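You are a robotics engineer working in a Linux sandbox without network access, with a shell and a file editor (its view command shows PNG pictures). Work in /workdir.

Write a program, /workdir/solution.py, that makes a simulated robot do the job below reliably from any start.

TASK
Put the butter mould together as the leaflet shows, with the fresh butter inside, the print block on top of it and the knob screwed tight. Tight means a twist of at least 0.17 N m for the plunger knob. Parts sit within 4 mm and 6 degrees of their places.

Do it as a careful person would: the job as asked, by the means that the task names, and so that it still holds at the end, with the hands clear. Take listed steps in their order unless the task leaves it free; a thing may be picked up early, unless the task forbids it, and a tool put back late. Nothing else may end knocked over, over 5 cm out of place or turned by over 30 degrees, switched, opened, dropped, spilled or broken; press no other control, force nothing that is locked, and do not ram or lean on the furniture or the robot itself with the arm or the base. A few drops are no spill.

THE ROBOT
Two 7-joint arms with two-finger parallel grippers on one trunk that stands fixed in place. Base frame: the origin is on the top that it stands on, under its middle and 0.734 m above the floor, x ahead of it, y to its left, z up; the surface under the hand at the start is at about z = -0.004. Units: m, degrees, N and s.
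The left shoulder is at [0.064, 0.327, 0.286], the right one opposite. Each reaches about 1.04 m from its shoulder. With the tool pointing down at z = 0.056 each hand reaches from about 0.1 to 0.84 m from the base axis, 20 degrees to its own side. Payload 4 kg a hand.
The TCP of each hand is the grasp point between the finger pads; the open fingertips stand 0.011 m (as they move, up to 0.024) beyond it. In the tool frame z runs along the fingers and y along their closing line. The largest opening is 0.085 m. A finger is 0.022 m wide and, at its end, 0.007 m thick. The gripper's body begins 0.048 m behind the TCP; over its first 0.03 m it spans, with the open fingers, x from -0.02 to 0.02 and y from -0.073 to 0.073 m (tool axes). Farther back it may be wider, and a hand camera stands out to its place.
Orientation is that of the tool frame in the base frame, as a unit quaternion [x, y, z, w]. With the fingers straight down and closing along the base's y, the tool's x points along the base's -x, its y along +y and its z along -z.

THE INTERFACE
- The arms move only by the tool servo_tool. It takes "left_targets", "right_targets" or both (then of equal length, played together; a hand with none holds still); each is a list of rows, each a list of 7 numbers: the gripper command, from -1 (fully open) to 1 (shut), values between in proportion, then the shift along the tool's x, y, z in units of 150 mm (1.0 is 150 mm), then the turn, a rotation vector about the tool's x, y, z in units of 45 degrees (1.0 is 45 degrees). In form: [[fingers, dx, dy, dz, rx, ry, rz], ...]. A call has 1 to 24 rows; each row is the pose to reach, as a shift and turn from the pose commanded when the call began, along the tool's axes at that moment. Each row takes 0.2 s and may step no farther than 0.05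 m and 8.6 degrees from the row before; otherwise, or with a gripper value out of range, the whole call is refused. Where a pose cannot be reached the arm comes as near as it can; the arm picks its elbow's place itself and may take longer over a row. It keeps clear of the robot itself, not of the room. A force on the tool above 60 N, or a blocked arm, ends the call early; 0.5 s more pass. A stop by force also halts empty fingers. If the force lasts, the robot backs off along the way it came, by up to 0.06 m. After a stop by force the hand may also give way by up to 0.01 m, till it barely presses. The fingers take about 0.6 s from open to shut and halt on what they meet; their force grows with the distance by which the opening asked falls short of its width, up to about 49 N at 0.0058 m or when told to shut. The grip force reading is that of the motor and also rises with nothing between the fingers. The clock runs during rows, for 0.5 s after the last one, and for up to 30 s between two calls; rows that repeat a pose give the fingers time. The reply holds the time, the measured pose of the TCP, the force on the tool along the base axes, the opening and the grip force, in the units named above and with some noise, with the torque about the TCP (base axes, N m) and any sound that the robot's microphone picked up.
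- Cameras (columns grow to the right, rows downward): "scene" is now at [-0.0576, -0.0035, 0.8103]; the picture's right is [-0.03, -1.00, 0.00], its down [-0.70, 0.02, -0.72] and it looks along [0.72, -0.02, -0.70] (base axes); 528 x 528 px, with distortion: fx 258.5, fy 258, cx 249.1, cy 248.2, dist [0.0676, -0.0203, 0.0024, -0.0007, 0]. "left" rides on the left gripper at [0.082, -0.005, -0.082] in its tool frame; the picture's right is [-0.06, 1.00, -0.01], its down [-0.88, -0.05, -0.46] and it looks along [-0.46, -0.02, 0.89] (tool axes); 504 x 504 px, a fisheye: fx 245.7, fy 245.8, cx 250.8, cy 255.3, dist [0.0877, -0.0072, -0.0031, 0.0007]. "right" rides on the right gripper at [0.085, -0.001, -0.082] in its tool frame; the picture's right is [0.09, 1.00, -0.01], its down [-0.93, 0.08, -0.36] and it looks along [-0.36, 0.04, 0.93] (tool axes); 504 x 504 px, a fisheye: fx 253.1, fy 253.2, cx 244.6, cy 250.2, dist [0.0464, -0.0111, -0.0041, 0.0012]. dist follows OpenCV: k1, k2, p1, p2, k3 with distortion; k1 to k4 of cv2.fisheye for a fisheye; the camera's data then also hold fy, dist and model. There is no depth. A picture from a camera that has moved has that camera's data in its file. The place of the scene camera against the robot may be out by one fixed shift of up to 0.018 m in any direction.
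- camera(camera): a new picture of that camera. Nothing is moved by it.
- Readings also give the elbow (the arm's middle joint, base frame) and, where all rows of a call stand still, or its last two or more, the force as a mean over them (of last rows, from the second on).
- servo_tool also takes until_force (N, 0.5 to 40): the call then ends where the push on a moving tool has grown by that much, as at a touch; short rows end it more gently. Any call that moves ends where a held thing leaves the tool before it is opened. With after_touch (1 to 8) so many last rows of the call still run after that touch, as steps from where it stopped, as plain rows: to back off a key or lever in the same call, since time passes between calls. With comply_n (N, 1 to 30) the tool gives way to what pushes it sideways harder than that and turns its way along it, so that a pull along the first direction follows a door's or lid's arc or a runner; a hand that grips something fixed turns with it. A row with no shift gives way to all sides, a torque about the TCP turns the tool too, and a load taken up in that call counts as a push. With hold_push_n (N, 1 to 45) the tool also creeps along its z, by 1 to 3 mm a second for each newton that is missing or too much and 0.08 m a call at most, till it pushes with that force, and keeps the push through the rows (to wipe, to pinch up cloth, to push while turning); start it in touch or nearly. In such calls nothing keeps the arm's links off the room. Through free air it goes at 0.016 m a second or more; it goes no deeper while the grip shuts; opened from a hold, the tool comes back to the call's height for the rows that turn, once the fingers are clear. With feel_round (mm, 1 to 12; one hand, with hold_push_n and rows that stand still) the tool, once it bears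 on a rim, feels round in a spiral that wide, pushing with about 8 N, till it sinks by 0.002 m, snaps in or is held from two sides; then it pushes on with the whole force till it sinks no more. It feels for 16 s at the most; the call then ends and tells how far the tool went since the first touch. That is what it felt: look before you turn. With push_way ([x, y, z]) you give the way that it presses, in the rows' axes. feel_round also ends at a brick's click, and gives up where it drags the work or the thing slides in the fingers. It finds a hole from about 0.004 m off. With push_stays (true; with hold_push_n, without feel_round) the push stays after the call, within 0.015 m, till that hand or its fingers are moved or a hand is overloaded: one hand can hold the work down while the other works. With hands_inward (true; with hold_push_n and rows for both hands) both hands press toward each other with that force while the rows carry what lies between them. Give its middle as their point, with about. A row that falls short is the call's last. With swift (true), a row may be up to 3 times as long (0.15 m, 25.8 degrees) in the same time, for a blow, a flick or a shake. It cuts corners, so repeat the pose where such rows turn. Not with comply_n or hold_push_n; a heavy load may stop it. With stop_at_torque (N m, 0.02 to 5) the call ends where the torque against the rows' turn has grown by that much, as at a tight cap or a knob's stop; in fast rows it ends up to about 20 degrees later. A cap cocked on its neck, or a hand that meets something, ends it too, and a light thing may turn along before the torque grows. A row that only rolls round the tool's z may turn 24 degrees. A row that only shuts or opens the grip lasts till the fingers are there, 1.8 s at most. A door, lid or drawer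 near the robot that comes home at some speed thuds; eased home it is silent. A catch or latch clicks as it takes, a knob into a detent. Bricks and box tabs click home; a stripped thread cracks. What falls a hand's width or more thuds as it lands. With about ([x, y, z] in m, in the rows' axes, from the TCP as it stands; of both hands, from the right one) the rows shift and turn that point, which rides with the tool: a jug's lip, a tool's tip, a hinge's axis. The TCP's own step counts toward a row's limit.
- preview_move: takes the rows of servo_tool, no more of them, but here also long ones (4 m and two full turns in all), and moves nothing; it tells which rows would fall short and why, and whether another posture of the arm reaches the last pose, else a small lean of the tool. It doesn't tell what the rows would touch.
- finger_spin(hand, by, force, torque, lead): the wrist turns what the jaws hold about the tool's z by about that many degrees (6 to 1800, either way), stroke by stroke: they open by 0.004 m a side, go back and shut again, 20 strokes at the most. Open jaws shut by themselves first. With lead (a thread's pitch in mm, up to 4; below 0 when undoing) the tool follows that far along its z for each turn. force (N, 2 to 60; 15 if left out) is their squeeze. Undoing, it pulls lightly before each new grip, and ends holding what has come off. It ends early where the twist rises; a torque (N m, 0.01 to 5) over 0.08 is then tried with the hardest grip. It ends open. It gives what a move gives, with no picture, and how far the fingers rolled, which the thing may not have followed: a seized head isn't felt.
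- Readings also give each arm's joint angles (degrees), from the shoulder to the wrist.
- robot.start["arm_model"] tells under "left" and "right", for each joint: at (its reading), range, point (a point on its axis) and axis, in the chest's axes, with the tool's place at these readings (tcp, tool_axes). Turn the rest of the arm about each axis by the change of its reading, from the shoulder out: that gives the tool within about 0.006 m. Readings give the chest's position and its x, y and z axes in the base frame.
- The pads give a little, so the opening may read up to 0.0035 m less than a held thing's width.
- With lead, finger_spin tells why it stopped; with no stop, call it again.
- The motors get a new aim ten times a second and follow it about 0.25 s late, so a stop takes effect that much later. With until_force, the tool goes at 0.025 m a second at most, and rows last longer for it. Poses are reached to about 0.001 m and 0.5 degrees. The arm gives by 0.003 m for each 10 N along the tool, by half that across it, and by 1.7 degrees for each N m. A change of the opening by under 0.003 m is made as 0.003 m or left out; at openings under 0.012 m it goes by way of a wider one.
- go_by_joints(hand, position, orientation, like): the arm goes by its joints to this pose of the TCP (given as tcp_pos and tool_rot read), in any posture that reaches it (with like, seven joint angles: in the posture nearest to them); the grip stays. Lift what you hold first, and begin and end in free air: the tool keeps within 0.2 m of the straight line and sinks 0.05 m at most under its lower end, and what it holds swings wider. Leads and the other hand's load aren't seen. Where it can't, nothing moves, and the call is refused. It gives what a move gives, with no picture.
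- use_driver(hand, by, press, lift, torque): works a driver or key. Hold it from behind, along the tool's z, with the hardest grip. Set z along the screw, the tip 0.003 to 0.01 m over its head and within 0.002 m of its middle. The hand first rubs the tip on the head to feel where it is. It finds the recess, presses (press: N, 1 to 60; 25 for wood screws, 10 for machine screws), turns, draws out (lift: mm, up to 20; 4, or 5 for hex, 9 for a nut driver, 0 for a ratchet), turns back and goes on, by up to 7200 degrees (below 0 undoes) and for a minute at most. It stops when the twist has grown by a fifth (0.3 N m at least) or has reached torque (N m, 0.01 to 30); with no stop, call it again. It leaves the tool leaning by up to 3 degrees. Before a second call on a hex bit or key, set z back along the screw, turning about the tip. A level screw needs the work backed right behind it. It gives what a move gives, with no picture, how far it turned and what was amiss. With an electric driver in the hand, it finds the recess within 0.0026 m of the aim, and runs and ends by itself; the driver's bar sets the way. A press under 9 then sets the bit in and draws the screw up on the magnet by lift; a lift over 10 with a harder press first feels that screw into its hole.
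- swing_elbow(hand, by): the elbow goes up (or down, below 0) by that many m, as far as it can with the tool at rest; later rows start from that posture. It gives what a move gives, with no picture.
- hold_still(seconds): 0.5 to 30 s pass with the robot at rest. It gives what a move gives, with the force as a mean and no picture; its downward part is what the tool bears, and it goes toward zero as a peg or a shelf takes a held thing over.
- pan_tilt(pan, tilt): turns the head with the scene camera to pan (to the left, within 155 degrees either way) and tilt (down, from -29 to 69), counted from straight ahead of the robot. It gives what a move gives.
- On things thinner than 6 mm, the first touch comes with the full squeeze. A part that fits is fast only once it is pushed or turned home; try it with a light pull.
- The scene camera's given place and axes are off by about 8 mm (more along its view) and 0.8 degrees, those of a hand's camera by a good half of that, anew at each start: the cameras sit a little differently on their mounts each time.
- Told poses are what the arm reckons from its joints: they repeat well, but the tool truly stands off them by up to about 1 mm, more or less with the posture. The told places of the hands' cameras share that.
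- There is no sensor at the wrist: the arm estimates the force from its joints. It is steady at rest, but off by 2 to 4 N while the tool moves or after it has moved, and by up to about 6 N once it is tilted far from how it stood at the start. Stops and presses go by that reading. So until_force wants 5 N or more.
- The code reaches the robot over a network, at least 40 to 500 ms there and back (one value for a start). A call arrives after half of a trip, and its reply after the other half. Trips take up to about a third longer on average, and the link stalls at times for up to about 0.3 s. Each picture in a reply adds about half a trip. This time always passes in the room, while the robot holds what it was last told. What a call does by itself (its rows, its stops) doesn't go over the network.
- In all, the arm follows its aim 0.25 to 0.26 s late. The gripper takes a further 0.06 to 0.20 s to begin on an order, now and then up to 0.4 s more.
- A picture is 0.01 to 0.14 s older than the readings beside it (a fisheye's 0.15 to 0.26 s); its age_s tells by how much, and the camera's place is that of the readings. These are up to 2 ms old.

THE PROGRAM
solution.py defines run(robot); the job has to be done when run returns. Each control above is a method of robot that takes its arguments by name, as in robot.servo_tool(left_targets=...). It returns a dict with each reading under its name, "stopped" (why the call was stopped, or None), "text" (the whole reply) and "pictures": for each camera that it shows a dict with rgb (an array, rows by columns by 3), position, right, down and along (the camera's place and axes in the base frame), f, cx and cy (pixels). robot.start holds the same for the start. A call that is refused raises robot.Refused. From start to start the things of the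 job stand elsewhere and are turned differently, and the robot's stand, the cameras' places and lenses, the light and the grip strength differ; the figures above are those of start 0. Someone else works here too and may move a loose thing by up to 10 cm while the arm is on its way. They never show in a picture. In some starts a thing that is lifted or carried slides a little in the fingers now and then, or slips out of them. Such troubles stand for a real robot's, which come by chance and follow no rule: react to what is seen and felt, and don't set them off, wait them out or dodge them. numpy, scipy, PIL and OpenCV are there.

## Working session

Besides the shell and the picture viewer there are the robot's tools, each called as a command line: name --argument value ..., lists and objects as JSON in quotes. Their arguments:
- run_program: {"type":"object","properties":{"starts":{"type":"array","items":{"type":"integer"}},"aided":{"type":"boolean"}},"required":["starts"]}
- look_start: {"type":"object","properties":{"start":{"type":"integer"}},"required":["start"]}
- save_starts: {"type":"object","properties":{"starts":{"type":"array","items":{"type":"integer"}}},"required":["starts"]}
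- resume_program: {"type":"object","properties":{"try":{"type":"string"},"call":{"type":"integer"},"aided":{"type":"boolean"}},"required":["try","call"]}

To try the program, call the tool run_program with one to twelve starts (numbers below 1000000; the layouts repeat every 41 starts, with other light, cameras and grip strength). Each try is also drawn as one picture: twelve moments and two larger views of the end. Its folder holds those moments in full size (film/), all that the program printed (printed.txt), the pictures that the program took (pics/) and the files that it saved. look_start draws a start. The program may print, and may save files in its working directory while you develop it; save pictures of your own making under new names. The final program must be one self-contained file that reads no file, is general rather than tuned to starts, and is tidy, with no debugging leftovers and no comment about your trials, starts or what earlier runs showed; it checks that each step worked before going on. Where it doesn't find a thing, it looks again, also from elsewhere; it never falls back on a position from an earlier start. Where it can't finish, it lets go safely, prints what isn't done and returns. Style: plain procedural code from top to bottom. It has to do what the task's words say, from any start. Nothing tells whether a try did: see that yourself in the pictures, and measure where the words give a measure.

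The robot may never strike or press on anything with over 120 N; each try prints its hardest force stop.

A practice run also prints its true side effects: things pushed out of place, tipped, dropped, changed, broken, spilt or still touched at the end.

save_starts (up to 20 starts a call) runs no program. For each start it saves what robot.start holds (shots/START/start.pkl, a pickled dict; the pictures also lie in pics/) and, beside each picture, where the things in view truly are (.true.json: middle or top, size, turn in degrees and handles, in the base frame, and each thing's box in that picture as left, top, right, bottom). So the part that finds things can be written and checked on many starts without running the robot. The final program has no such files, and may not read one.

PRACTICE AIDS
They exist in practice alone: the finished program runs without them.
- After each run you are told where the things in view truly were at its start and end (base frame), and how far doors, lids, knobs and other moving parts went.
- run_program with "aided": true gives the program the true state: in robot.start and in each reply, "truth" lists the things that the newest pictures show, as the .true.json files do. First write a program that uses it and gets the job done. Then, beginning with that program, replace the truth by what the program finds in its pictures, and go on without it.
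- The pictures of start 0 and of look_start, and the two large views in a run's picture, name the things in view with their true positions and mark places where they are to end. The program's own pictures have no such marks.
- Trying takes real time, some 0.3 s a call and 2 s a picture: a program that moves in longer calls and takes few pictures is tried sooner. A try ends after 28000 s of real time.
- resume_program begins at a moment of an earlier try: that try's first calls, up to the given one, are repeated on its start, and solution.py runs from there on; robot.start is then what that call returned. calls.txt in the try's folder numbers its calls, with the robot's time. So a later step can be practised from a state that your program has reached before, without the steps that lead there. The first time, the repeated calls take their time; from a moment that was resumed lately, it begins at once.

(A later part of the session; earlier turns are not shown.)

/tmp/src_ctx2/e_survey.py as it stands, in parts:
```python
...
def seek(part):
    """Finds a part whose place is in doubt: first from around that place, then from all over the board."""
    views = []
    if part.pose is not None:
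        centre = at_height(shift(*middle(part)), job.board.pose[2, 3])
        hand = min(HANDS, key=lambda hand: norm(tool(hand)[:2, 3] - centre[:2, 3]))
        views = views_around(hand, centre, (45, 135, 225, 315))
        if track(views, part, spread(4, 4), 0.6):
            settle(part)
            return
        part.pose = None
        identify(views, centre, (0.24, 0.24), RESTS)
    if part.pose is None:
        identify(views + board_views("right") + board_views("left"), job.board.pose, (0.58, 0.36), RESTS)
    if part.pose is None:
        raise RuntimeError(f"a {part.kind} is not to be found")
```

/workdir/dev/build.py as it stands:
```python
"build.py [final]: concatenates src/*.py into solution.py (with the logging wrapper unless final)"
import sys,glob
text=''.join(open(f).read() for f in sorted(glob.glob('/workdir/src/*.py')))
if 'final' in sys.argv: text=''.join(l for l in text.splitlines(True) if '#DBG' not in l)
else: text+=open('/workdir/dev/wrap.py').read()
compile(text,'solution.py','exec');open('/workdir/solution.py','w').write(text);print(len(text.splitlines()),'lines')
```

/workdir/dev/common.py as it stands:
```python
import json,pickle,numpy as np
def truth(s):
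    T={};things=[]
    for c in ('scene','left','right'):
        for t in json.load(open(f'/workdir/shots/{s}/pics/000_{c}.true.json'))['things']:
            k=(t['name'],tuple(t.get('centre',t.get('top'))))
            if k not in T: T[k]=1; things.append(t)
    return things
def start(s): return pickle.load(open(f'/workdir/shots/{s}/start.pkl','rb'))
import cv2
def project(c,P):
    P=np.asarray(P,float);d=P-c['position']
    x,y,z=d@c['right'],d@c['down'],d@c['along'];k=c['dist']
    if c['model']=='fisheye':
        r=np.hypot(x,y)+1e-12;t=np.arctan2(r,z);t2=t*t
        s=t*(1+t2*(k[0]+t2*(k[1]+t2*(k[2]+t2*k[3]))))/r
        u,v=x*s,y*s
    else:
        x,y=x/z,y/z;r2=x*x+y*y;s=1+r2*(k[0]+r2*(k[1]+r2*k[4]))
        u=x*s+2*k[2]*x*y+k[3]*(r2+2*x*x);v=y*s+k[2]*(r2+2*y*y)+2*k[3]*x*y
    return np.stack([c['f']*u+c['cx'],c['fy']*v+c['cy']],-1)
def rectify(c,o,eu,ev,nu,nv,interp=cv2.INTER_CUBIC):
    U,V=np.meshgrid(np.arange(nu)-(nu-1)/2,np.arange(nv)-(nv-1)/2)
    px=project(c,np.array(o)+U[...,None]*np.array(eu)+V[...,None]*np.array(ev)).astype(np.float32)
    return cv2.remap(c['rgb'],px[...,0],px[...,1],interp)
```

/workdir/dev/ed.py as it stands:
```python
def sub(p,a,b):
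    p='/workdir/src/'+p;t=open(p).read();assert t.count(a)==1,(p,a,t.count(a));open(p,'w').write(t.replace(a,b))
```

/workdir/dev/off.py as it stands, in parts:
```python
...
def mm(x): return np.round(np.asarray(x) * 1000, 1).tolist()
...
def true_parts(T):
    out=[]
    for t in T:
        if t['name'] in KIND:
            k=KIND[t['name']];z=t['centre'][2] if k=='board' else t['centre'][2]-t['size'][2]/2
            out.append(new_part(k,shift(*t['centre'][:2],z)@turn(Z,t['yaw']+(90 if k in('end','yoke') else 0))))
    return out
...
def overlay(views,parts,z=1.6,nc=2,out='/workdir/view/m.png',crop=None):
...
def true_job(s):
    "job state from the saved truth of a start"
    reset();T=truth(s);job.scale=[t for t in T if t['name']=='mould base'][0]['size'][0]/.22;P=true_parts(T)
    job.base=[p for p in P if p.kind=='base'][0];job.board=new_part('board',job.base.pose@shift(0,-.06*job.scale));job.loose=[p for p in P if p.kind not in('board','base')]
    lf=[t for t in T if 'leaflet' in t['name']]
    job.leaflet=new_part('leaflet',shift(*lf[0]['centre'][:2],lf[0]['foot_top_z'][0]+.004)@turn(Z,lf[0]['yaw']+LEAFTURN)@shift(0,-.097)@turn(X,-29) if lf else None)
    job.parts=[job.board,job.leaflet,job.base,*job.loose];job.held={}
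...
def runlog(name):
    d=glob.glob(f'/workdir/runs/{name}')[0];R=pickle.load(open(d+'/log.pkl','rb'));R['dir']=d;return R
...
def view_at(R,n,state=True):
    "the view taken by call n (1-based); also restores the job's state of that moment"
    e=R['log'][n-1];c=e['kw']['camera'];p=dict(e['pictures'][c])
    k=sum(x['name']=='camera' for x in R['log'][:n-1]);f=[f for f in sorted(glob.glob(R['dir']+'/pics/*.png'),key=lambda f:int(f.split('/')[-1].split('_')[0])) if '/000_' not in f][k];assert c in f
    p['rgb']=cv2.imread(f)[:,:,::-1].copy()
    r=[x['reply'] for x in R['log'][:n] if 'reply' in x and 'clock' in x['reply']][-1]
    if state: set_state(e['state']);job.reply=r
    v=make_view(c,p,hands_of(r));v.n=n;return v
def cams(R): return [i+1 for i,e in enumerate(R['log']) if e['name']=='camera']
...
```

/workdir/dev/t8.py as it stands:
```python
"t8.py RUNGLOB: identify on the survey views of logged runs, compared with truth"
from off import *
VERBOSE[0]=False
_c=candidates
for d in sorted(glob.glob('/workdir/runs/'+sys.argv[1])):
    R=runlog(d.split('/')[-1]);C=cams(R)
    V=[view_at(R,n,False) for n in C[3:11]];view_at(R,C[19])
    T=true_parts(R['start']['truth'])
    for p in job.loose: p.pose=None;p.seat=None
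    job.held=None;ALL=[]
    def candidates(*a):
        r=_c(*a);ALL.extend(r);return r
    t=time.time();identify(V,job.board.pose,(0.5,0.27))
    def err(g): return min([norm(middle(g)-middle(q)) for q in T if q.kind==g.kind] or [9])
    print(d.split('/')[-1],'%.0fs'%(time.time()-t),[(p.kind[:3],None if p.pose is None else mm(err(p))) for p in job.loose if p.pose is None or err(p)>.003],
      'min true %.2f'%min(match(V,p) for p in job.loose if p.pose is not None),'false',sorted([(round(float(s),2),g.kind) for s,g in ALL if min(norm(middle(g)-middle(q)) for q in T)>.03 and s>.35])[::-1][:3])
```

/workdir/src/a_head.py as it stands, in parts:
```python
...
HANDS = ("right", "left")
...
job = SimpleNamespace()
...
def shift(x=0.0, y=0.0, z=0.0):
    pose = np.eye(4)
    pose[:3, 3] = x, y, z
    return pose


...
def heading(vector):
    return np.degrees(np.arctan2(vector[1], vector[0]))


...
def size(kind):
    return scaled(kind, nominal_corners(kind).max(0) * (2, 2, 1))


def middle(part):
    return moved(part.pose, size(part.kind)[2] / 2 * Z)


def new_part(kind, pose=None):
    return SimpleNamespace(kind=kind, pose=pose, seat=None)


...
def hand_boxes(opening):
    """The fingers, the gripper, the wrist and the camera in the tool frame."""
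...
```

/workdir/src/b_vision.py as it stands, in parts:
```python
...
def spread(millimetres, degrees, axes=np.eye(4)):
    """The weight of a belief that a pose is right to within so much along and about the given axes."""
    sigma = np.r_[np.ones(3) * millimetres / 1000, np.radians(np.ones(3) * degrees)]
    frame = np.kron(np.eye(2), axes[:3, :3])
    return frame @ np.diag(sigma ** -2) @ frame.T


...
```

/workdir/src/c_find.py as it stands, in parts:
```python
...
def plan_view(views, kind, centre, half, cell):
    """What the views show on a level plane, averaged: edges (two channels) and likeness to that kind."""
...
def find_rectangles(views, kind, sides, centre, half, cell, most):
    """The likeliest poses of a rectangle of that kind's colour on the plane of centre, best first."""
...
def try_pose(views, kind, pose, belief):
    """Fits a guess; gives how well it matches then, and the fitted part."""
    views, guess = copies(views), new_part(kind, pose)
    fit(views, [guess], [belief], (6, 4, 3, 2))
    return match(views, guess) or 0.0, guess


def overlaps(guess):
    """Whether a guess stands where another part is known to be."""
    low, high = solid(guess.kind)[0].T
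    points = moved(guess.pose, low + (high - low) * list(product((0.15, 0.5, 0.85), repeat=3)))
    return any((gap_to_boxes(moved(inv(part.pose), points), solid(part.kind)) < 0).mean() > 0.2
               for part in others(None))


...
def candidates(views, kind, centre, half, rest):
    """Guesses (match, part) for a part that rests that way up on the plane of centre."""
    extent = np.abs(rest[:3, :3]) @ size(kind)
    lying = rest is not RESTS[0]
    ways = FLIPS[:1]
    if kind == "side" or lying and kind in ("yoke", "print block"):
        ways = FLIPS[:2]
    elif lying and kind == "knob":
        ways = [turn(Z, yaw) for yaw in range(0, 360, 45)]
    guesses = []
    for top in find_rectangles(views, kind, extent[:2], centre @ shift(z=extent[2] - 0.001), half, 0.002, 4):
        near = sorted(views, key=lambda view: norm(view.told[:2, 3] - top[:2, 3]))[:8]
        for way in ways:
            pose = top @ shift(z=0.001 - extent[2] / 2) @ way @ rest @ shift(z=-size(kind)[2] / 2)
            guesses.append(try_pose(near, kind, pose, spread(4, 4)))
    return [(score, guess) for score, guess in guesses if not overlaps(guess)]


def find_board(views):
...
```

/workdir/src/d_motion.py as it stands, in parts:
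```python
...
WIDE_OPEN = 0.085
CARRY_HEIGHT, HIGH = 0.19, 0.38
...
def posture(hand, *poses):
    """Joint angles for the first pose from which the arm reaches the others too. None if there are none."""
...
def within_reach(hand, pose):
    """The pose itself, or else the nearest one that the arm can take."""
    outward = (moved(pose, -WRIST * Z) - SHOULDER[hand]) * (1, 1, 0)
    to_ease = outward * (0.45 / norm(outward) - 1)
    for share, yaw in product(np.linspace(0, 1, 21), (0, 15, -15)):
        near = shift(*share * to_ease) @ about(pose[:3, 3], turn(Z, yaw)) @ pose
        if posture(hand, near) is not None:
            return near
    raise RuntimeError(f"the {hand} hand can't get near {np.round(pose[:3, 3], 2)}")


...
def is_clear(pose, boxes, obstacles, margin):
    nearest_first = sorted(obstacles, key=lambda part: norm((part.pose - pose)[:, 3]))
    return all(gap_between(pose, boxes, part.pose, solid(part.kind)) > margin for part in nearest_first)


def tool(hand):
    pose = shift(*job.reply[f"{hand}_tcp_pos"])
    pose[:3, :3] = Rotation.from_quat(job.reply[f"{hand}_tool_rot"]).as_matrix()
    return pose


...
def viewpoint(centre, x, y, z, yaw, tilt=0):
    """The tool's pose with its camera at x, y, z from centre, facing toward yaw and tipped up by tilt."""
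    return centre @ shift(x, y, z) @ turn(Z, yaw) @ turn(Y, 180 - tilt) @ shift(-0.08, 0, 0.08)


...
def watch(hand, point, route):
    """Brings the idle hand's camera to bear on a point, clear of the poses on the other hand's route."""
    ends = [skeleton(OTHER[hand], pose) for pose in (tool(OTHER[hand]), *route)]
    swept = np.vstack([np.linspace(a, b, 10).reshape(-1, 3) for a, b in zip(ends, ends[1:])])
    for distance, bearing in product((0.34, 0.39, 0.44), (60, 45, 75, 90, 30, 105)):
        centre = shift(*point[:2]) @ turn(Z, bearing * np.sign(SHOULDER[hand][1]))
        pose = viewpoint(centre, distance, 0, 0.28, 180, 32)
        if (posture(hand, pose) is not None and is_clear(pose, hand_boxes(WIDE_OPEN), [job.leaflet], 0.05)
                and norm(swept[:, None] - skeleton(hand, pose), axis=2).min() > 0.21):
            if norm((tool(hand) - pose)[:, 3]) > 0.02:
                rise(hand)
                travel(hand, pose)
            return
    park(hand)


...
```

```bash
cd /workdir && grep -v " camera \[" runs/015_start8/log.txt | grep -v "identify.*\[\]$" | grep -n -i "TROUBLE\|pick\|heard\|stopp\|identify" | cut -c1-260 | head -50
```

```text
28:    identify 0 [('side', (0.89), [200.5, -91.8, 42.4]), ('side', (0.78), [200.5, -91.8, 42.5]), ('side', (0.9), [556.8, 314.6, 42.6]), ('side', (0.78), [556.8, 314.6, 42.6]), ('side', (0.54), [215.9, -75.5, 42.5]), ('side', (0.5), [215.9, -75.5, 42.3]), ('s
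29:    identify 0 [('yoke', (0.88), [292.8, -278.0, 23.3]), ('yoke', (0.91), [722.4, 269.9, 23.0]), ('knob', (0.95), [668.2, 143.3, 27.5])]
30:    identify 0.01188 [('end', (0.37), [116.8, -3.9, 24.8])]
42:    identify 0 [('end', (0.36), [213.3, -477.7, 34.6])]
43:    identify 0.01188 [('end', (0.38), [109.3, 4.9, 23.1]), ('end', (0.4), [216.9, -482.5, 23.4]), ('end', (0.41), [81.1, 29.3, 20.5])]
44:    identify 0 [('end', (0.43), [111.1, -270.1, 14.0]), ('end', (0.36), [92.9, 26.3, 12.4]), ('end', (0.42), [88.8, -249.4, 13.9]), ('end', (0.47), [133.0, -286.1, 13.4])]
45:    identify 0.01188 [('end', (0.42), [104.5, -260.6, 2.1]), ('end', (0.44), [128.2, -281.7, 2.8]), ('end', (0.51), [78.5, -243.7, 3.4])]
46:    identify 0 [('end', (0.55), [219.1, -466.5, 38.9])]
47:    identify 0.01188 [('end', (0.4), [114.5, 3.2, 28.2]), ('end', (0.46), [90.6, -240.2, 27.9])]
48:    TROUBLE a end is not to be found
59:    identify 0.01188 [('end', (0.43), [109.0, 4.2, 25.8]), ('end', (0.48), [82.7, 25.1, 19.2])]
60:    identify 0 [('end', (0.48), [110.7, -270.9, 14.8]), ('end', (0.4), [91.2, 28.0, 14.7]), ('end', (0.46), [133.7, -286.8, 14.0]), ('end', (0.5), [101.6, -259.5, 19.7])]
61:    identify 0.01188 [('end', (0.39), [113.0, -269.1, 0.9]), ('end', (0.39), [103.4, -258.0, 1.8]), ('end', (0.49), [62.4, 59.2, 9.6]), ('end', (0.36), [11.7, -84.5, 0.2])]
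62:    identify 0 [('end', (0.38), [176.0, -421.2, 40.6])]
63:    identify 0.01188 [('end', (0.36), [114.6, 3.3, 28.1]), ('end', (0.43), [92.7, -241.4, 26.7])]
64:    TROUBLE a end is not to be found
75:    identify 0.01188 [('end', (0.43), [80.6, 28.2, 20.4]), ('end', (0.4), [109.1, 5.0, 22.8])]
76:    identify 0 [('end', (0.4), [91.6, 27.8, 13.4]), ('end', (0.49), [117.2, -271.4, 9.1]), ('end', (0.46), [133.9, -287.0, 12.0]), ('end', (0.4), [88.0, -248.9, 12.5])]
77:    identify 0.01188 [('end', (0.51), [113.6, -267.6, 2.2]), ('end', (0.47), [82.1, -243.6, 5.9]), ('end', (0.49), [57.4, 62.4, 8.8])]
78:    identify 0.01188 [('end', (0.38), [114.0, 3.4, 28.7])]
79:    TROUBLE a end is not to be found
90:    identify 0.01188 [('end', (0.37), [109.3, 4.8, 23.5]), ('end', (0.48), [82.9, 24.9, 19.0])]
91:    identify 0 [('end', (0.5), [102.8, -261.3, 19.9]), ('end', (0.42), [90.6, 28.8, 13.4]), ('end', (0.47), [133.1, -285.0, 14.9]), ('end', (0.41), [119.7, -273.0, 12.2])]
92:    identify 0.01188 [('end', (0.44), [124.0, -278.4, 5.0]), ('end', (0.41), [104.6, -261.6, 2.3]), ('end', (0.35), [13.7, -84.6, 1.3])]
93:    identify 0 [('end', (0.36), [367.2, 238.6, 46.8]), ('end', (0.35), [175.0, -420.8, 39.7])]
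94:    identify 0.01188 [('end', (0.41), [114.1, 4.1, 27.4]), ('end', (0.38), [98.4, -240.1, 30.2])]
95:    TROUBLE a end is not to be found
106:    identify 0.01188 [('end', (0.4), [80.9, 27.3, 19.7]), ('end', (0.51), [81.3, -238.2, 23.5])]
107:    identify 0 [('end', (0.38), [92.5, 27.1, 12.5]), ('end', (0.48), [133.7, -285.5, 14.9]), ('end', (0.46), [103.1, -261.3, 20.9]), ('end', (0.44), [88.2, -249.1, 13.1])]
108:    identify 0.01188 [('end', (0.43), [127.0, -282.6, 3.9]), ('end', (0.54), [81.9, -245.0, 4.0]), ('end', (0.39), [102.9, -260.6, 2.0]), ('end', (0.43), [90.1, 33.6, 3.1])]
109:    identify 0.01188 [('end', (0.41), [93.7, -241.3, 31.0])]
110:    TROUBLE a end is not to be found
121:    identify 0.01188 [('end', (0.43), [108.9, 4.7, 24.1]), ('end', (0.44), [81.2, 28.3, 19.5])]
122:    identify 0 [('end', (0.37), [92.6, 26.7, 13.4]), ('end', (0.42), [87.7, -248.7, 12.4]), ('end', (0.44), [133.4, -286.4, 13.2]), ('end', (0.45), [111.5, -266.0, 10.8])]
123:    identify 0.01188 [('end', (0.51), [112.2, -269.1, -2.1]), ('end', (0.6), [80.6, -241.9, 1.6]), ('end', (0.36), [98.9, -254.1, -2.4])]
127:    pick side right cost 0.56 [200.7, -92.1, 42.5] d[0.0, -0.0, 66.2] r[-180.0, 0.0, 0.0] 0.03489
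159:    pick side left cost 0.62 [556.8, 314.6, 42.5] d[0.0, -0.0, 66.2] r[-180.0, 0.0, 0.0] 0.03489
170:259 t581.0 servo l  p[556.9, 314.6, 161.6] F[-0.1, 1.5, -0.6] w0.0 g61.1 ['stopped in row 4 (left hand): the held thing left the tool; the commanded pose is now the measured one']
171:    TROUBLE the side slipped out of the fingers
181:    identify 0 [('side', (0.73), [570.8, 300.5, 28.1]), ('side', (0.59), [571.2, 300.0, 28.1])]
183:    pick side left cost 0.61 [570.8, 300.5, 28.1] d[0.0, 14.0, 32.7] r[90.0, -0.0, -0.0] 0.085
230:    pick end right cost 5.56 [219.1, -466.5, 38.9] d[-9.8, 0.0, 58.1] r[171.2, -0.0, 55.6] 0.03291
233:    TROUBLE the end is not where it was
240:    identify 0 [('end', (0.44), [152.2, -329.1, 16.0]), ('end', (0.46), [141.7, -304.6, 10.9]), ('end', (0.43), [119.4, -278.5, 12.1]), ('end', (0.49), [128.2, -291.0, 12.0])]
241:    identify 0.01188 [('end', (0.42), [85.8, -415.3, -4.8]), ('end', (0.41), [139.3, -305.3, 2.5]), ('end', (0.5), [371.3, -387.1, -2.5])]
242:    identify 0 [('end', (0.43), [399.1, -307.0, 35.4])]
252:    identify 0.01188 [('end', (0.39), [81.2, 27.6, 20.6])]
253:    identify 0 [('end', (0.38), [91.6, 27.4, 14.1]), ('end', (0.56), [67.4, 47.3, 22.7]), ('end', (0.35), [158.2, -323.5, 11.1]), ('end', (0.38), [119.3, -276.5, 10.9])]
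256:    pick end left cost 2.85 [67.4, 47.3, 22.7] d[-12.3, 17.9, 26.7] r[0.0, 127.3, -127.3] 0.07745
261:    TROUBLE the end is not where it was
```

```bash
cd /workdir && sed -i 's/product((0.15, 0.5, 0.85), repeat=3)/product((0.25, 0.5, 0.75), repeat=3)/' src/c_find.py && cd dev && (python3 t8.py '015_start1*' > /tmp/a.txt 2>&1 & python3 t8.py '015_start[2-9]*' > /tmp/b.txt 2>&1; wait); cat /tmp/a.txt /tmp/b.txt; cd ..; grep -v " camera \[" runs/015_start8/log.txt | grep -v "identify.*\[\]$" | sed -n 159,234p | cut -c1-220
```

```text
015_start1 5s [] min true 0.81 false []
015_start10 5s [] min true 0.71 false []
015_start11 6s [('sid', None)] min true 0.75 false []
015_start12 5s [] min true 0.80 false []
015_start13 5s [] min true 0.69 false []
015_start14 5s [] min true 0.82 false []
015_start29 5s [('yok', 3.3)] min true 0.50 false []
015_start3 6s [] min true 0.69 false []
015_start4 5s [('kno', 4.8)] min true 0.36 false []
015_start6 5s [] min true 0.71 false []
015_start7 5s [] min true 0.70 false []
015_start8 5s [] min true 0.82 false []
    pick side left cost 0.62 [556.8, 314.6, 42.5] d[0.0, -0.0, 66.2] r[-180.0, 0.0, 0.0] 0.03489
248 t568.2 go_by l  p[557.4, 314.7, 190.4] F[-0.8, 0.8, -2.9] w85.0 g0.1 q[3, 31, 2, 86, -1, 63, -51]
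    track side *0.96 d[-0.0, -0.3, 0.0] r[0.0, -0.0, -0.1] | 0.96 
251 t570.9 servo l  p[556.9, 314.4, 116.3] F[-1.5, 0.0, -2.6] w85.0 g0.1
    track side *1.00 d[-0.2, -0.3, 0.0] r[0.0, -0.0, 0.0] | 1.00 
254 t573.6 servo l  p[557.3, 314.4, 106.0] F[-0.5, 1.0, -1.8] w34.3 g0.1
255 t575.9 servo l {'until_force': 8} p[557.4, 314.1, 76.0] F[-1.3, 0.3, -2.0] w34.7 g0.0
256 t577.1 servo l  p[557.4, 314.1, 75.9] F[-1.3, 0.3, -2.0] w14.8 g0.0
257 t578.4 servo l  p[557.3, 314.0, 75.9] F[-1.1, 0.3, -2.1] w10.9 g76.8
    grip side 10.9 10.9 76.8
258 t579.6 servo l  p[557.9, 314.3, 96.6] F[-1.3, 1.1, -2.8] w10.9 g77.2
259 t581.0 servo l  p[556.9, 314.6, 161.6] F[-0.1, 1.5, -0.6] w0.0 g61.1 ['stopped in row 4 (left hand): the held thing left the tool; the commanded pose is now the measured one']
    TROUBLE the side slipped out of the fingers
260 t582.0 servo l  p[556.9, 314.6, 161.6] F[-0.2, 1.5, -0.6] w10.1 g0.1
261 t583.6 servo l  p[556.7, 314.5, 202.5] F[0.5, 1.4, -2.3] w10.1 g0.1
262 t585.1 servo l  p[556.9, 314.6, 201.3] F[0.7, 1.2, -1.7] w85.0 g0.0
263 t589.0 go_by r  p[420.0, -440.4, 380.8] F[1.0, 1.8, 0.5] w85.0 g0.1 q[-14, 8, 5, 84, -1, 88, 1]
264 t593.8 go_by l  p[528.9, 344.0, 219.4] F[-0.5, 1.5, -1.2] w85.0 g0.0 q[0, 26, 2, 89, -1, 65, -130]
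267 t600.5 go_by l  p[585.9, 342.3, 219.5] F[-0.2, 0.3, -1.3] w85.0 g0.0 q[-2, 33, -1, 77, 1, 70, -42]
270 t606.9 go_by l  p[584.5, 286.1, 219.7] F[-2.2, 2.5, -2.6] w85.0 g0.1 q[4, 33, -2, 77, 1, 70, 41]
273 t613.6 go_by l  p[527.6, 286.8, 219.6] F[-0.9, 0.2, 0.0] w85.0 g0.1 q[4, 26, -1, 89, 0, 65, 131]
    track side 0.09  | *0.16 d[-7.5, 1.2, 3.6] r[3.8, 6.2, -1.4]
    identify 0 [('side', (0.73), [570.8, 300.5, 28.1]), ('side', (0.59), [571.2, 300.0, 28.1])]
    sits ('side', 0, 33, 18, 180) [180.5, 203.4, -32.1] d[-273.6, -42.7, 0.7] r[3.7, 125.9, 125.4]
    pick side left cost 0.61 [570.8, 300.5, 28.1] d[0.0, 14.0, 32.7] r[90.0, -0.0, -0.0] 0.085
276 t627.6 go_by l  p[570.6, 300.6, 190.0] F[-0.9, 1.4, -1.5] w85.0 g0.1 q[4, 33, 2, 83, -1, 64, -45]
    track side *0.77 d[0.0, 0.0, 0.2] r[0.0, -0.1, 0.0] | 0.77 
279 t630.5 servo l  p[571.1, 300.0, 82.4] F[-0.6, 0.9, -1.7] w85.0 g0.1
    track side *0.78 d[-0.1, 0.0, 0.6] r[0.0, 0.0, 0.0] | 0.78 
282 t632.7 servo l  p[571.5, 299.2, 72.0] F[-0.9, 0.8, -1.3] w85.0 g0.0
283 t635.0 servo l {'until_force': 8} p[571.2, 299.3, 41.5] F[-2.1, 0.0, -0.8] w85.0 g0.1
284 t636.2 servo l  p[571.1, 300.3, 42.3] F[-1.2, -0.1, -0.6] w69.0 g0.1
285 t638.0 servo l  p[571.3, 300.2, 42.5] F[0.0, 0.7, 0.7] w65.1 g76.1
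    grip side 65.3 65.1 76.1
286 t639.2 servo l  p[571.2, 300.0, 62.2] F[-0.7, 0.6, -1.6] w65.1 g75.7
287 t641.2 servo l  p[571.3, 299.8, 190.8] F[0.2, -0.5, -3.1] w65.1 g75.2
    handover side cost 2.60 d[-39.1, 0.0, 68.0] r[0.0, 168.0, 0.0]
288 t645.0 go_by l  p[575.4, 19.9, 239.4] F[-0.2, 2.4, -3.0] w65.1 g75.3 q[9, 37, -1, 84, -52, 62, 5]
289 t654.2 go_by r  p[544.6, -76.9, 317.1] F[0.6, -0.8, 1.3] w85.0 g0.2 q[6, 28, 2, 85, -49, 72, -165]
    track side *0.86 d[-0.3, -0.5, -0.1] r[-0.0, 0.2, -0.4] | 0.86  | 0.86 
293 t657.9 servo r  p[543.9, -45.1, 284.6] F[-0.3, 0.5, 2.1] w25.0 g0.0
    track side *0.87 d[0.0, -0.0, 0.0] r[-0.0, 0.0, 0.0] | 0.87  | 0.87 
297 t662.3 servo r {'until_force': 8} p[543.5, -20.6, 259.9] F[1.3, -0.5, 2.8] w25.0 g0.0
298 t663.4 servo r  p[544.6, -20.9, 260.0] F[1.7, 0.6, 2.0] w14.8 g0.1
299 t664.6 servo r  p[544.5, -20.8, 259.9] F[1.5, 1.1, 1.9] w10.9 g76.5
    grip side 10.9 10.9 76.5
300 t665.9 servo l  p[575.3, 20.1, 240.3] F[-0.6, 2.3, -2.5] w74.1 g0.1
301 t668.1 servo l  p[575.9, 70.3, 290.2] F[2.0, 0.9, -3.0] w74.1 g0.2
302 t669.1 servo l  p[575.8, 70.1, 289.8] F[2.2, 0.7, -2.9] w85.0 g0.0
303 t672.4 go_by l  p[419.6, 480.0, 380.6] F[-1.7, 0.1, -3.1] w85.0 g0.0 q[-22, 10, 1, 82, 0, 88, 0]
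304 t682.2 go_by r  p[417.0, 124.9, 259.9] F[2.9, 1.4, 0.3] w10.9 g76.7 q[51, 51, -1, 37, 0, 104, -6]
305 t685.3 go_by l  p[462.6, 368.0, 254.2] F[-0.3, 1.1, -1.5] w85.0 g0.2 q[-24, 29, 0, 87, -24, 86, -44]
    track side *0.59 d[-2.0, 0.1, -2.2] r[-0.0, 2.4, 0.1] | 0.39  | 0.59 
    track side *0.59 d[-2.0, 0.1, -2.2] r[-0.0, 2.4, 0.1] | 0.39  | 0.29 
    track base *0.88 d[0.1, 0.4, -0.0] r[0.0, 0.0, 0.0] | 0.88 
    guides ['d[-0.5, 0.2, -0.0] r[0.2, 0.2, 0.0]'] last d[-0.9, -0.0, 0.2] r[-0.1, 0.2, 0.2]
309 t690.3 servo r  p[417.0, 125.2, 115.1] F[2.3, -0.3, 1.2] w10.9 g76.7
    track side *0.86 d[0.7, -0.1, -0.7] r[-0.0, -0.3, -0.1] | 0.86  | 0.86 
    track base *0.90 d[-0.1, -0.4, -0.0] r[-0.0, 0.0, 0.0] | 0.90 
    guides ['d[-0.6, 0.4, -0.0] r[0.2, 0.2, -0.1]'] last d[-0.2, -0.2, 0.5] r[-0.0, -0.1, -0.0]
313 t693.4 servo r  p[416.8, 125.4, 110.9] F[2.1, -0.7, 0.8] w10.9 g76.3
314 t695.6 servo r {'until_force': 8} p[417.3, 125.1, 96.5] F[0.3, -1.4, 4.4] w10.9 g76.5
    lowered side stop -0.5 short 0.2 d[0.2, -0.3, 0.2] r[-0.2, -0.1, -0.1]
315 t696.7 servo r  p[417.3, 125.1, 95.4] F[0.6, 0.2, 2.3] w19.5 g0.1
316 t698.3 servo r  p[417.5, 125.0, 136.6] F[0.1, 1.7, -0.8] w19.5 g0.1
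317 t699.8 servo r  p[417.4, 125.0, 136.1] F[0.2, 1.6, -0.9] w85.0 g0.1
    track base *0.79 d[0.0, 0.2, 0.0] r[0.0, 0.0, 0.0] | 0.79 
    guides ['d[-0.6, 0.3, -0.0] r[0.2, 0.2, -0.1]'] last d[-0.1, -0.1, -0.0] r[-0.0, -0.0, 0.0]
    track side *0.82 d[0.7, -0.1, -0.1] r[0.1, -0.2, -0.2] | 0.81 
    sits ('side', 0, 33, 18, 180) [-0.4, -0.5, -0.1] d[0.7, 0.1, -0.1] r[0.1, -0.2, -0.2]
321 t702.8 servo r  p[417.4, 125.4, 190.2] F[0.8, 0.0, 0.8] w85.0 g0.0
    pick end right cost 5.56 [219.1, -466.5, 38.9] d[-9.8, 0.0, 58.1] r[171.2, -0.0, 55.6] 0.03291
322 t707.5 go_by r  p[239.9, -443.3, 190.1] F[4.0, 1.1, -1.0] w85.0 g0.1 q[14, 29, 0, 124, 31, 76, 8]
    track end 0.13  | *0.24 d[0.2, -2.1, -15.9] r[0.2, 0.0, 0.0]
    TROUBLE the end is not where it was
325 t712.0 go_by l  p[420.3, 479.9, 380.7] F[-1.1, 1.6, -3.5] w85.0 g0.0 q[-25, 10, -2, 81, 0, 88, -1]
```

```bash
cd /workdir && grep -v " camera \[" runs/015_start8/log.txt | grep -v "identify" | sed -n '/pick end left/,$p' | cut -c1-200 | head -40; grep -h "^    board" runs/015_start8/log.txt; python3 - <<'EOF'
import sys; sys.path.insert(0,'/workdir/dev')
from off import *
R=runlog('015_start8');last=None
for i,e in enumerate(R['log']):
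    for t in (e.get('reply') or {}).get('truth') or []:
        if 'leaflet' in t['name']:
            c=tuple(t['centre'])+(t['yaw'],)
            if c!=last: print(i+1,c,t['size'])
            last=c
EOF
grep -h "identify" runs/015_start11/log.txt | head -1 | cut -c1-600;  grep -h "survey" runs/015_start{11,4,29}/log.txt | cut -c1-700
```

```text
    pick end left cost 2.85 [67.4, 47.3, 22.7] d[-12.3, 17.9, 26.7] r[0.0, 127.3, -127.3] 0.07745
363 t803.8 go_by l  p[497.2, 133.1, 380.5] F[-0.4, 1.8, -4.4] w85.0 g0.0 q[26, 23, 3, 64, -1, 93, -159]
364 t814.7 go_by l  p[57.6, 38.0, 380.4] F[-1.4, 0.7, -1.3] w85.0 g0.1 q[75, -1, -18, 94, 3, 89, 41]
365 t817.4 go_by l  p[58.0, 37.4, 189.8] F[-2.6, -1.2, -1.7] w85.0 g0.2 q[88, 9, -5, 121, 5, 53, 38]
    track end 0.05  | *0.19 d[-4.1, 0.3, -2.7] r[-0.2, -2.3, -0.0]
    TROUBLE the end is not where it was
368 t821.5 go_by l  p[57.8, 37.5, 380.5] F[-1.4, 1.5, -2.5] w85.0 g0.0 q[86, -1, -7, 94, 3, 90, 41]
369 t826.8 go_by l  p[38.5, 75.2, 380.3] F[-1.0, 0.9, -1.3] w85.0 g0.1 q[95, -8, 1, 100, 0, 88, 129]
370 t829.4 go_by l  p[39.1, 74.6, 219.5] F[-0.9, -0.9, -2.1] w85.0 g0.1 q[93, 0, -2, 125, 0, 56, 129]
373 t833.2 go_by l  p[38.7, 74.5, 380.4] F[-1.8, -0.2, -2.9] w85.0 g0.0 q[91, -8, -3, 100, 0, 88, 129]
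374 t838.5 go_by l  p[39.9, 18.3, 379.7] F[-0.1, -0.2, -1.1] w85.0 g0.0 q[84, 0, -9, 93, 0, 87, 40]
375 t840.9 go_by l  p[39.9, 18.7, 219.2] F[-1.3, -0.1, -2.8] w85.0 g0.1 q[90, 7, -4, 117, 0, 56, 40]
378 t844.6 go_by l  p[39.6, 18.9, 379.8] F[-0.9, 1.7, -2.6] w85.0 g0.1 q[88, 0, -6, 93, 0, 87, 40]
379 t849.5 go_by l  p[96.9, 19.9, 379.7] F[-1.0, 1.7, -0.8] w85.0 g0.2 q[79, 0, -3, 93, 0, 87, -39]
380 t851.9 go_by l  p[96.0, 20.0, 219.2] F[0.5, 0.8, -2.2] w85.0 g0.1 q[78, 7, -6, 117, 1, 56, -41]
383 t855.6 go_by l  p[96.1, 19.8, 380.4] F[-0.5, 0.9, -2.2] w85.0 g0.0 q[76, 0, -7, 93, 0, 87, -40]
384 t860.9 go_by l  p[94.9, 76.5, 380.3] F[0.0, 0.6, -2.2] w85.0 g0.0 q[79, -8, -3, 100, 0, 88, -128]
385 t863.3 go_by l  p[94.5, 76.3, 219.6] F[0.0, -0.1, -0.9] w85.0 g0.1 q[77, 0, -6, 125, 0, 56, -128]
    track end 0.18  | *0.25 d[5.2, -13.0, -2.7] r[3.4, -2.5, -8.1]
388 t869.1 go_by l  p[94.4, 76.3, 380.5] F[-0.5, 1.2, -2.5] w85.0 g0.1 q[78, -8, -3, 100, 0, 88, -128]
389 t876.3 go_by l  p[420.0, 480.5, 379.9] F[-0.5, 1.5, -1.1] w85.0 g0.0 q[-21, 10, 2, 82, 0, 88, 0]
390 t881.1 go_by r  p[431.1, -80.4, 244.2] F[0.9, 0.9, 0.0] w85.0 g0.1 q[34, 22, 0, 91, 0, 67, -77]
393 t884.8 go_by r  p[273.0, -246.9, 245.1] F[3.0, 3.6, 0.4] w85.0 g0.0 q[25, -7, 3, 125, 0, 62, -65]
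396 t894.8 go_by r  p[200.7, -177.9, 244.4] F[1.0, 0.6, 0.4] w85.0 g0.1 q[48, -10, 1, 128, 0, 62, 89]
399 t898.5 go_by r  p[359.5, -11.2, 244.0] F[-3.1, 1.8, 1.2] w85.0 g0.0 q[47, 21, 1, 93, 0, 67, 90]
402 t905.2 go_by r  p[419.9, -439.9, 380.1] F[0.7, 1.8, 0.7] w85.0 g0.1 q[-16, 8, 1, 84, 0, 88, 0]
403 t908.5 go_by l  p[717.5, 232.1, 244.8] F[-0.1, 1.4, -2.1] w85.0 g0.1 q[8, 57, -2, 25, 2, 98, 35]
406 t912.2 go_by l  p[569.4, 64.5, 244.9] F[0.0, 0.4, -1.9] w85.0 g0.0 q[27, 39, -1, 62, 0, 79, 16]
409 t922.2 go_by l  p[656.1, 299.7, 245.2] F[0.4, 2.0, -1.3] w85.0 g0.0 q[4, 43, 3, 55, -2, 82, -138]
412 t925.7 go_by l  p[496.8, 133.0, 245.2] F[-0.3, 0.6, -1.6] w85.0 g0.1 q[24, 26, 1, 84, 0, 70, -160]
    TROUBLE a end is not to be found
415 t941.7 go_by l  p[420.2, 479.4, 380.1] F[-1.1, 0.1, -2.6] w85.0 g0.0 q[-24, 10, -2, 82, 0, 88, -1]
416 t946.5 go_by r  p[431.7, -80.3, 245.1] F[1.1, 2.0, 0.1] w85.0 g0.1 q[33, 22, -1, 90, 1, 68, -78]
419 t950.2 go_by r  p[272.2, -247.7, 244.7] F[-0.1, 1.7, 0.9] w85.0 g0.0 q[23, -7, 2, 125, 0, 62, -65]
422 t960.1 go_by r  p[200.5, -178.0, 244.4] F[1.5, 1.7, 1.5] w85.0 g0.2 q[50, -10, 3, 128, 0, 62, 89]
425 t963.9 go_by r  p[359.5, -11.3, 243.8] F[-1.6, 1.6, 2.1] w85.0 g0.0 q[46, 21, -1, 93, 0, 67, 90]
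428 t970.5 go_by r  p[420.2, -440.3, 380.1] F[1.9, 1.7, 1.1] w85.0 g0.1 q[-15, 8, 2, 84, 0, 88, 1]
429 t973.8 go_by l  p[717.4, 232.2, 243.7] F[-0.1, 1.2, -3.3] w85.0 g0.0 q[8, 57, 0, 26, 0, 97, 35]
432 t977.6 go_by l  p[569.8, 64.4, 245.1] F[0.4, 0.3, -0.9] w85.0 g0.0 q[27, 39, -2, 61, 1, 80, 16]
435 t987.6 go_by l  p[655.6, 300.1, 244.7] F[-1.7, -1.4, -1.5] w85.0 g0.0 q[3, 42, 1, 55, -1, 82, -138]
    board [460.4, 34.2, 7.0] 46.5 leaflet [318.2, 186.0, -2.1] 44.21
    board [457.2, 33.4, 9.7] 46.37 leaflet [298.5, 167.5, 3.0] 44.15
1 (0.232, 0.236, 0.131, 44.0) [0.42, 0.193, 0.265]
370 (0.228, 0.24, 0.131, 43.0) [0.42, 0.193, 0.265]
    identify 0 [('side', (0.74), [210.5, -89.2, 33.0]), ('side', (0.64), [210.5, -89.2, 33.0]), ('end', (0.42), [377.7, 249.6, 34.1]), ('print block', (0.88), [404.3, -224.9, 15.3]), ('print block', (0.48), [654.0, 71.4, 21.3]), ('butter', (0.98), [654.2, 72.2, 22.2]), ('butter', (0.55), [646.6, 69.8, 23.1]), ('butter', (0.58), [660.6, 74.2, 22.1]), ('butter', (0.56), [404.1, -224.2, 15.0])]
    survey scale 0.9396 [('base', [414.5, 66.6, 16.6], (45.8), (0.95)), ('side', [210.5, -89.2, 33.5], (45.8), (0.73)), ('yoke', [658.5, 224.6, 16.6], (163.6), (0.88)), ('yoke', [273.4, -241.4, 16.6], (65.0), (0.84)), ('butter', [654.2, 71.8, 21.3], (-161.5), (0.97)), ('print block', [404.3, -224.9, 15.6], (-156.8), (0.87)), ('knob', [734.4, 116.0, 19.8], (47.1), (0.87))]
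    survey scale 0.9752 [('base', [477.4, 53.3, 21.5], (41.3), (0.94)), ('side', [253.7, -91.5, 39.0], (41.3), (0.83)), ('side', [649.6, 256.7, 39.0], (41.3), (0.79)), ('yoke', [703.9, 204.7, 21.5], (-153.1), (0.83)), ('yoke', [280.5, -145.6, 21.5], (74.0), (0.82)), ('butter', [430.0, -190.3, 26.4], (129.0), (0.87)), ('print block', [620.1, -1.8, 20.5], (133.4), (0.91)), ('knob', [821.7, 38.9, 12.9], (172.6), (0.92))]
    survey scale 0.9946 [('base', [418.3, 52.5, 19.7], (50.9), (0.98)), ('side', [557.0, 285.9, 37.6], (50.9), (0.9)), ('side', [218.5, -130.6, 37.6], (50.9), (0.79)), ('yoke', [304.4, -189.6, 19.7], (176.1), (0.75)), ('yoke', [728.0, 234.0, 20.4], (-133.9), (0.54)), ('butter', [419.9, -218.8, 24.7], (145.8), (0.93)), ('print block', [679.9, 42.8, 18.7], (-144.9), (0.91)), ('knob', [511.7, 308.8, 23.1], (-165.0), (0.82))]
```

```bash
cd /workdir/dev && cat > t9.py <<'EOF'
from off import *
R=runlog('015_start11');C=cams(R)
V=[view_at(R,n,False) for n in C[3:11]];view_at(R,C[19])
T=true_parts(R['start']['truth'])
for p in job.loose: p.pose=None;p.seat=None
job.held=None
print([mm(middle(q)) for q in T if q.kind=='side'])
ext=size('side')
for top in find_rectangles(V,'side',ext[:2],job.board.pose@shift(z=ext[2]-.001),(0.5,.27),.002,10):
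    pose=top@shift(z=.001-ext[2]);near=sorted(V,key=lambda view: norm(view.told[:2, 3] - top[:2, 3]))[:8]
    s,g=try_pose(near,'side',pose,spread(4,4));print(mm(top[:3,3]),round(heading(top[:,0])),round(s,2),overlaps(g))
plan=plan_view(V,'side',job.board.pose@shift(z=ext[2]-.001),(0.5,.27),.002)
M=np.vstack([plan[...,2]*255,np.hypot(plan[...,0],plan[...,1])*255]).astype(np.uint8)
M=cv2.resize(M,None,fx=2,fy=2);A=overlay(V[4:8],[q for q in T if q.kind=='side'],1,2,None)
cv2.imwrite('/workdir/view/m.png',np.hstack([cv2.cvtColor(M,cv2.COLOR_GRAY2BGR)[:1008],A]))
EOF
python3 t9.py
```

```text
[[211.0, -89.0, 35.0], [564.0, 273.0, 35.0]]
[209.9, -87.7, 63.2] 46 0.77 False
[429.6, 52.9, 63.2] -144 0.19 True
[429.0, 25.0, 63.2] 47 0.3 True
[441.5, 38.6, 63.2] -134 0.31 True
[399.1, 40.8, 63.2] 46 0.32 True
[564.1, 276.5, 63.2] 46 0.73 False
[399.9, 84.7, 63.2] 46 0.35 True
[410.7, 71.7, 63.2] 57 0.19 True
[793.4, 363.2, 63.2] 46 0.15 False
[455.4, 55.8, 63.2] 46 0.28 True
```

View /workdir/view/m.png

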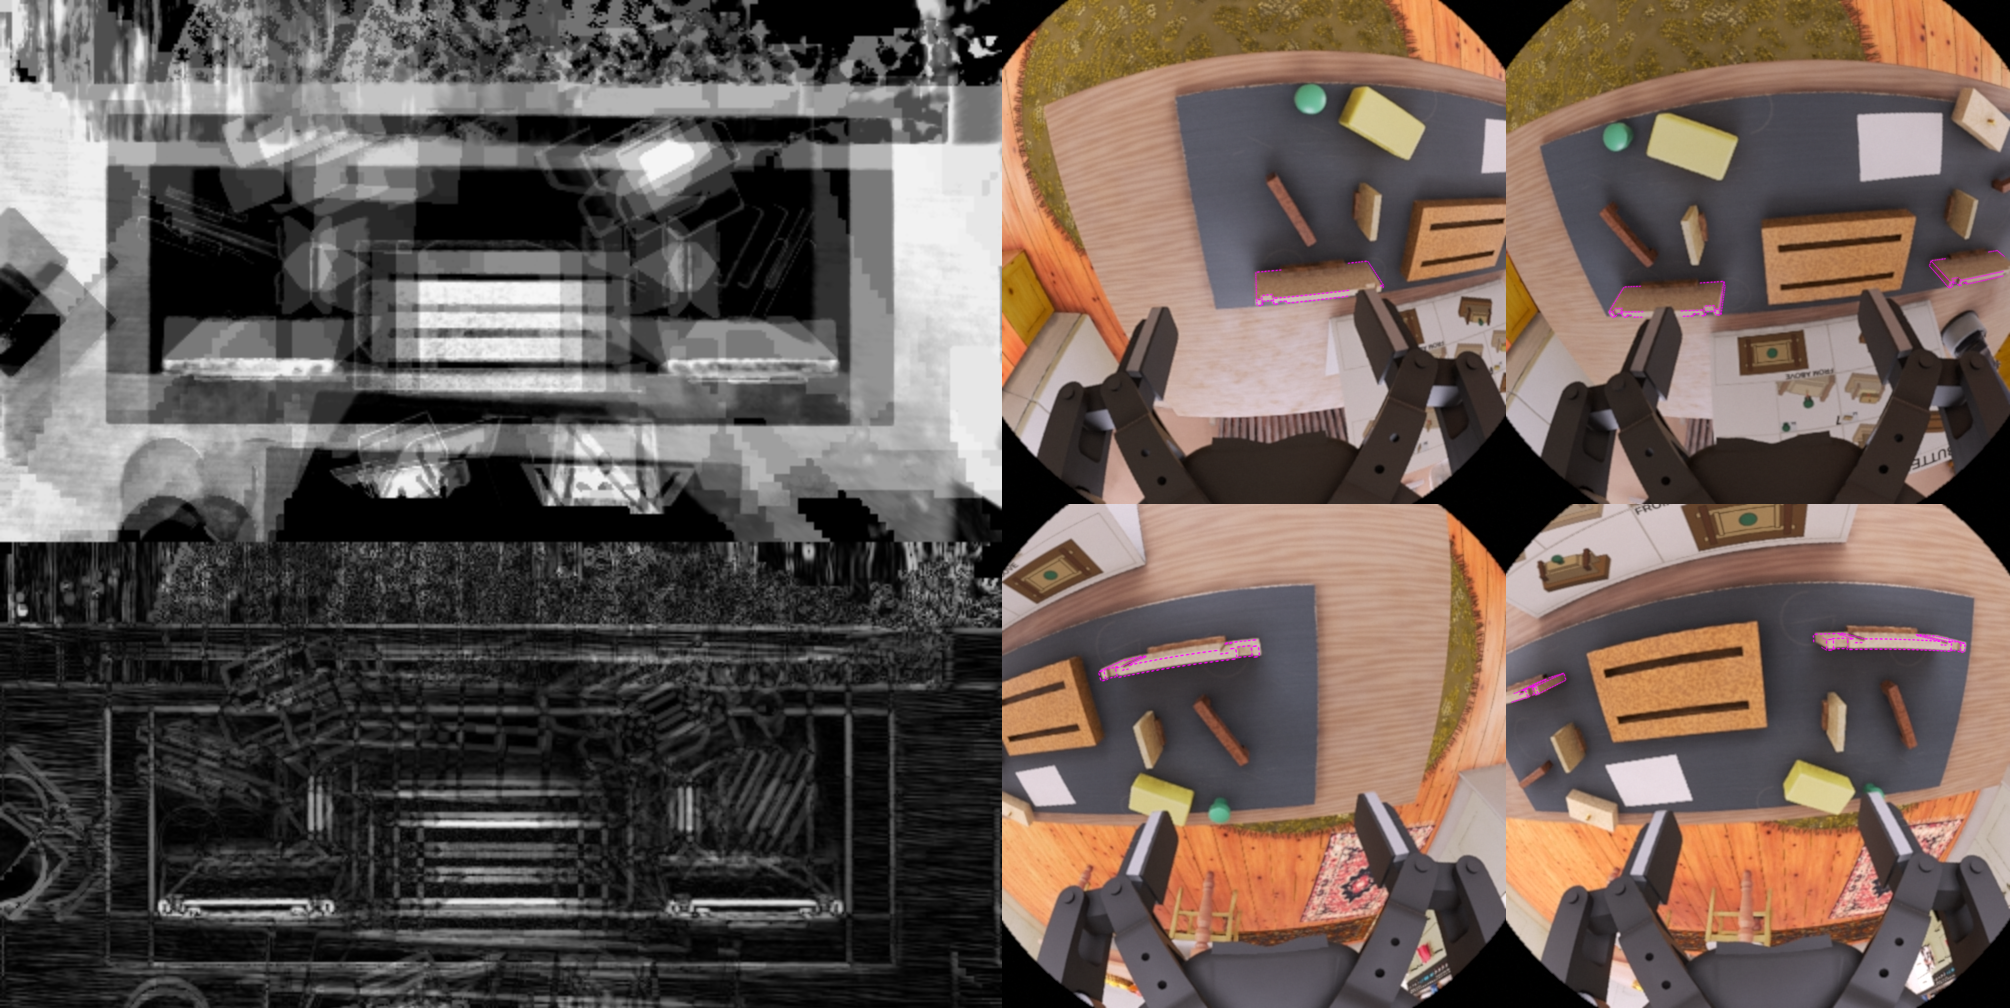

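```bash
cd /workdir && cat > /tmp/e.py <<'EOF'
import sys; sys.path.insert(0,'/workdir/dev')
from ed import sub
sub('c_find.py','''    guesses = []
    for top in find_rectangles(views, kind, extent[:2], centre @ shift(z=extent[2] - 0.001), half, 0.002, 4):
        near = sorted(views, key=lambda view: norm(view.told[:2, 3] - top[:2, 3]))[:8]
        for way in ways:
            pose = top @ shift(z=0.001 - extent[2] / 2) @ way @ rest @ shift(z=-size(kind)[2] / 2)
            guesses.append(try_pose(near, kind, pose, spread(4, 4)))
    return [(score, guess) for score, guess in guesses if not overlaps(guess)]
''','''    guesses = []
    for top in find_rectangles(views, kind, extent[:2], centre @ shift(z=extent[2] - 0.001), half, 0.002, 12):
        near = sorted(views, key=lambda view: norm(view.told[:2, 3] - top[:2, 3]))[:8]
        for way in ways:
            pose = top @ shift(z=0.001 - extent[2] / 2) @ way @ rest @ shift(z=-size(kind)[2] / 2)
            if len(guesses) < 5 * len(ways) and not overlaps(new_part(kind, pose)):
                guesses.append(try_pose(near, kind, pose, spread(4, 4)))
    return guesses
''')
sub('d_motion.py','''    """The pose itself, or else the nearest one that the arm can take."""
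''','''    """The pose itself, or else the nearest one that the arm can take clear of the leaflet."""
''')
sub('d_motion.py','''        if posture(hand, near) is not None:
            return near
''','''        while near[2, 3] < HIGH - 0.01 and not clear_of_leaflet(near, 0.03):
            near = shift(z=0.01) @ near
        if posture(hand, near) is not None:
            return near
''')
sub('d_motion.py','''def tool(hand):
''','''def clear_of_leaflet(pose, margin):
    return job.leaflet.pose is None or is_clear(pose, hand_boxes(WIDE_OPEN), [job.leaflet], margin)


def tool(hand):
''')
sub('d_motion.py','''is_clear(pose, hand_boxes(WIDE_OPEN), [job.leaflet], 0.05)
''','''clear_of_leaflet(pose, 0.05)
''')
sub('e_survey.py','f"a {part.kind} is not to be found"','f"the {part.kind} is not to be found"')
EOF
python3 /tmp/e.py; cd dev && (python3 t8.py '015_start1*' > /tmp/a.txt 2>&1 & python3 t8.py '015_start[2-9]*' > /tmp/b.txt 2>&1; wait); cat /tmp/a.txt /tmp/b.txt; python3 - <<'EOF'
from off import *
for s in range(0,40,3):
    true_job(s);out=[]
    for hand in HANDS:
        way = 1 if hand == "left" else -1
        P=[viewpoint(job.board.pose, way * x, y, 0.315, yaw) for x, (y, yaw) in product((0.1, 0.33), ((0.12, -90), (-0.14, 90)))]
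        P+=[viewpoint(job.base.pose,*p) for p in ((0, 0.02, 0.225, -90, -15), (way * 0.13, 0, 0.21, 90 + way * 90, 20),(0, -0.13, 0.21, 90, 20), (-way * 0.06, 0, 0.225, 90 - way * 90, 0))]
        out+=[round(1000*(within_reach(hand,p)-p)[2,3]) for p in P]
    print(s,out)
EOF
```

```text
015_start1 5s [] min true 0.81 false []
015_start10 6s [] min true 0.71 false []
015_start11 5s [] min true 0.70 false []
015_start12 5s [] min true 0.80 false []
015_start13 5s [] min true 0.69 false []
015_start14 5s [] min true 0.82 false []
015_start29 5s [('yok', 3.3)] min true 0.50 false []
015_start3 5s [] min true 0.71 false []
015_start4 5s [('kno', 4.8)] min true 0.36 false []
015_start6 5s [] min true 0.71 false []
015_start7 5s [] min true 0.70 false []
015_start8 5s [] min true 0.82 false []
0 [0, 0, 0, 0, 0, 0, 0, 0, 0, 0, 0, 0, 0, 0, 0, 0]
3 [0, 0, 0, 0, 0, 0, 0, 0, 0, 0, 0, 0, 0, 0, 0, 0]
6 [0, 0, 0, 0, 0, 0, 0, 0, 0, 0, 0, 0, 0, 0, 0, 0]
9 [0, 0, 0, 0, 0, 0, 0, 0, 0, 0, 0, 0, 0, 0, 0, 0]
12 [0, 0, 0, 0, 0, 0, 0, 0, 0, 0, 0, 0, 0, 0, 0, 0]
15 [0, 0, 0, 0, 0, 0, 0, 0, 0, 0, 0, 0, 0, 0, 0, 0]
18 [0, 0, 0, 0, 0, 0, 0, 0, 0, 0, 0, 0, 0, 0, 0, 0]
21 [0, 0, 0, 0, 0, 0, 0, 0, 0, 0, 0, 0, 0, 0, 0, 0]
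24 [0, 0, 0, 0, 0, 0, 0, 0, 0, 0, 0, 0, 0, 0, 0, 0]
27 [0, 0, 0, 0, 0, 0, 0, 0, 0, 0, 0, 0, 0, 0, 0, 0]
30 [0, 0, 0, 0, 0, 0, 0, 0, 0, 0, 0, 0, 0, 0, 0, 0]
33 [0, 0, 0, 0, 0, 0, 0, 0, 0, 0, 0, 0, 0, 0, 0, 0]
36 [0, 0, 0, 0, 0, 0, 0, 0, 0, 0, 0, 0, 0, 0, 0, 0]
39 [0, 0, 0, 0, 0, 0, 0, 0, 0, 0, 0, 0, 0, 0, 0, 0]
```

```bash
cd /workdir && python3 dev/build.py
```

```text
1504 lines
```

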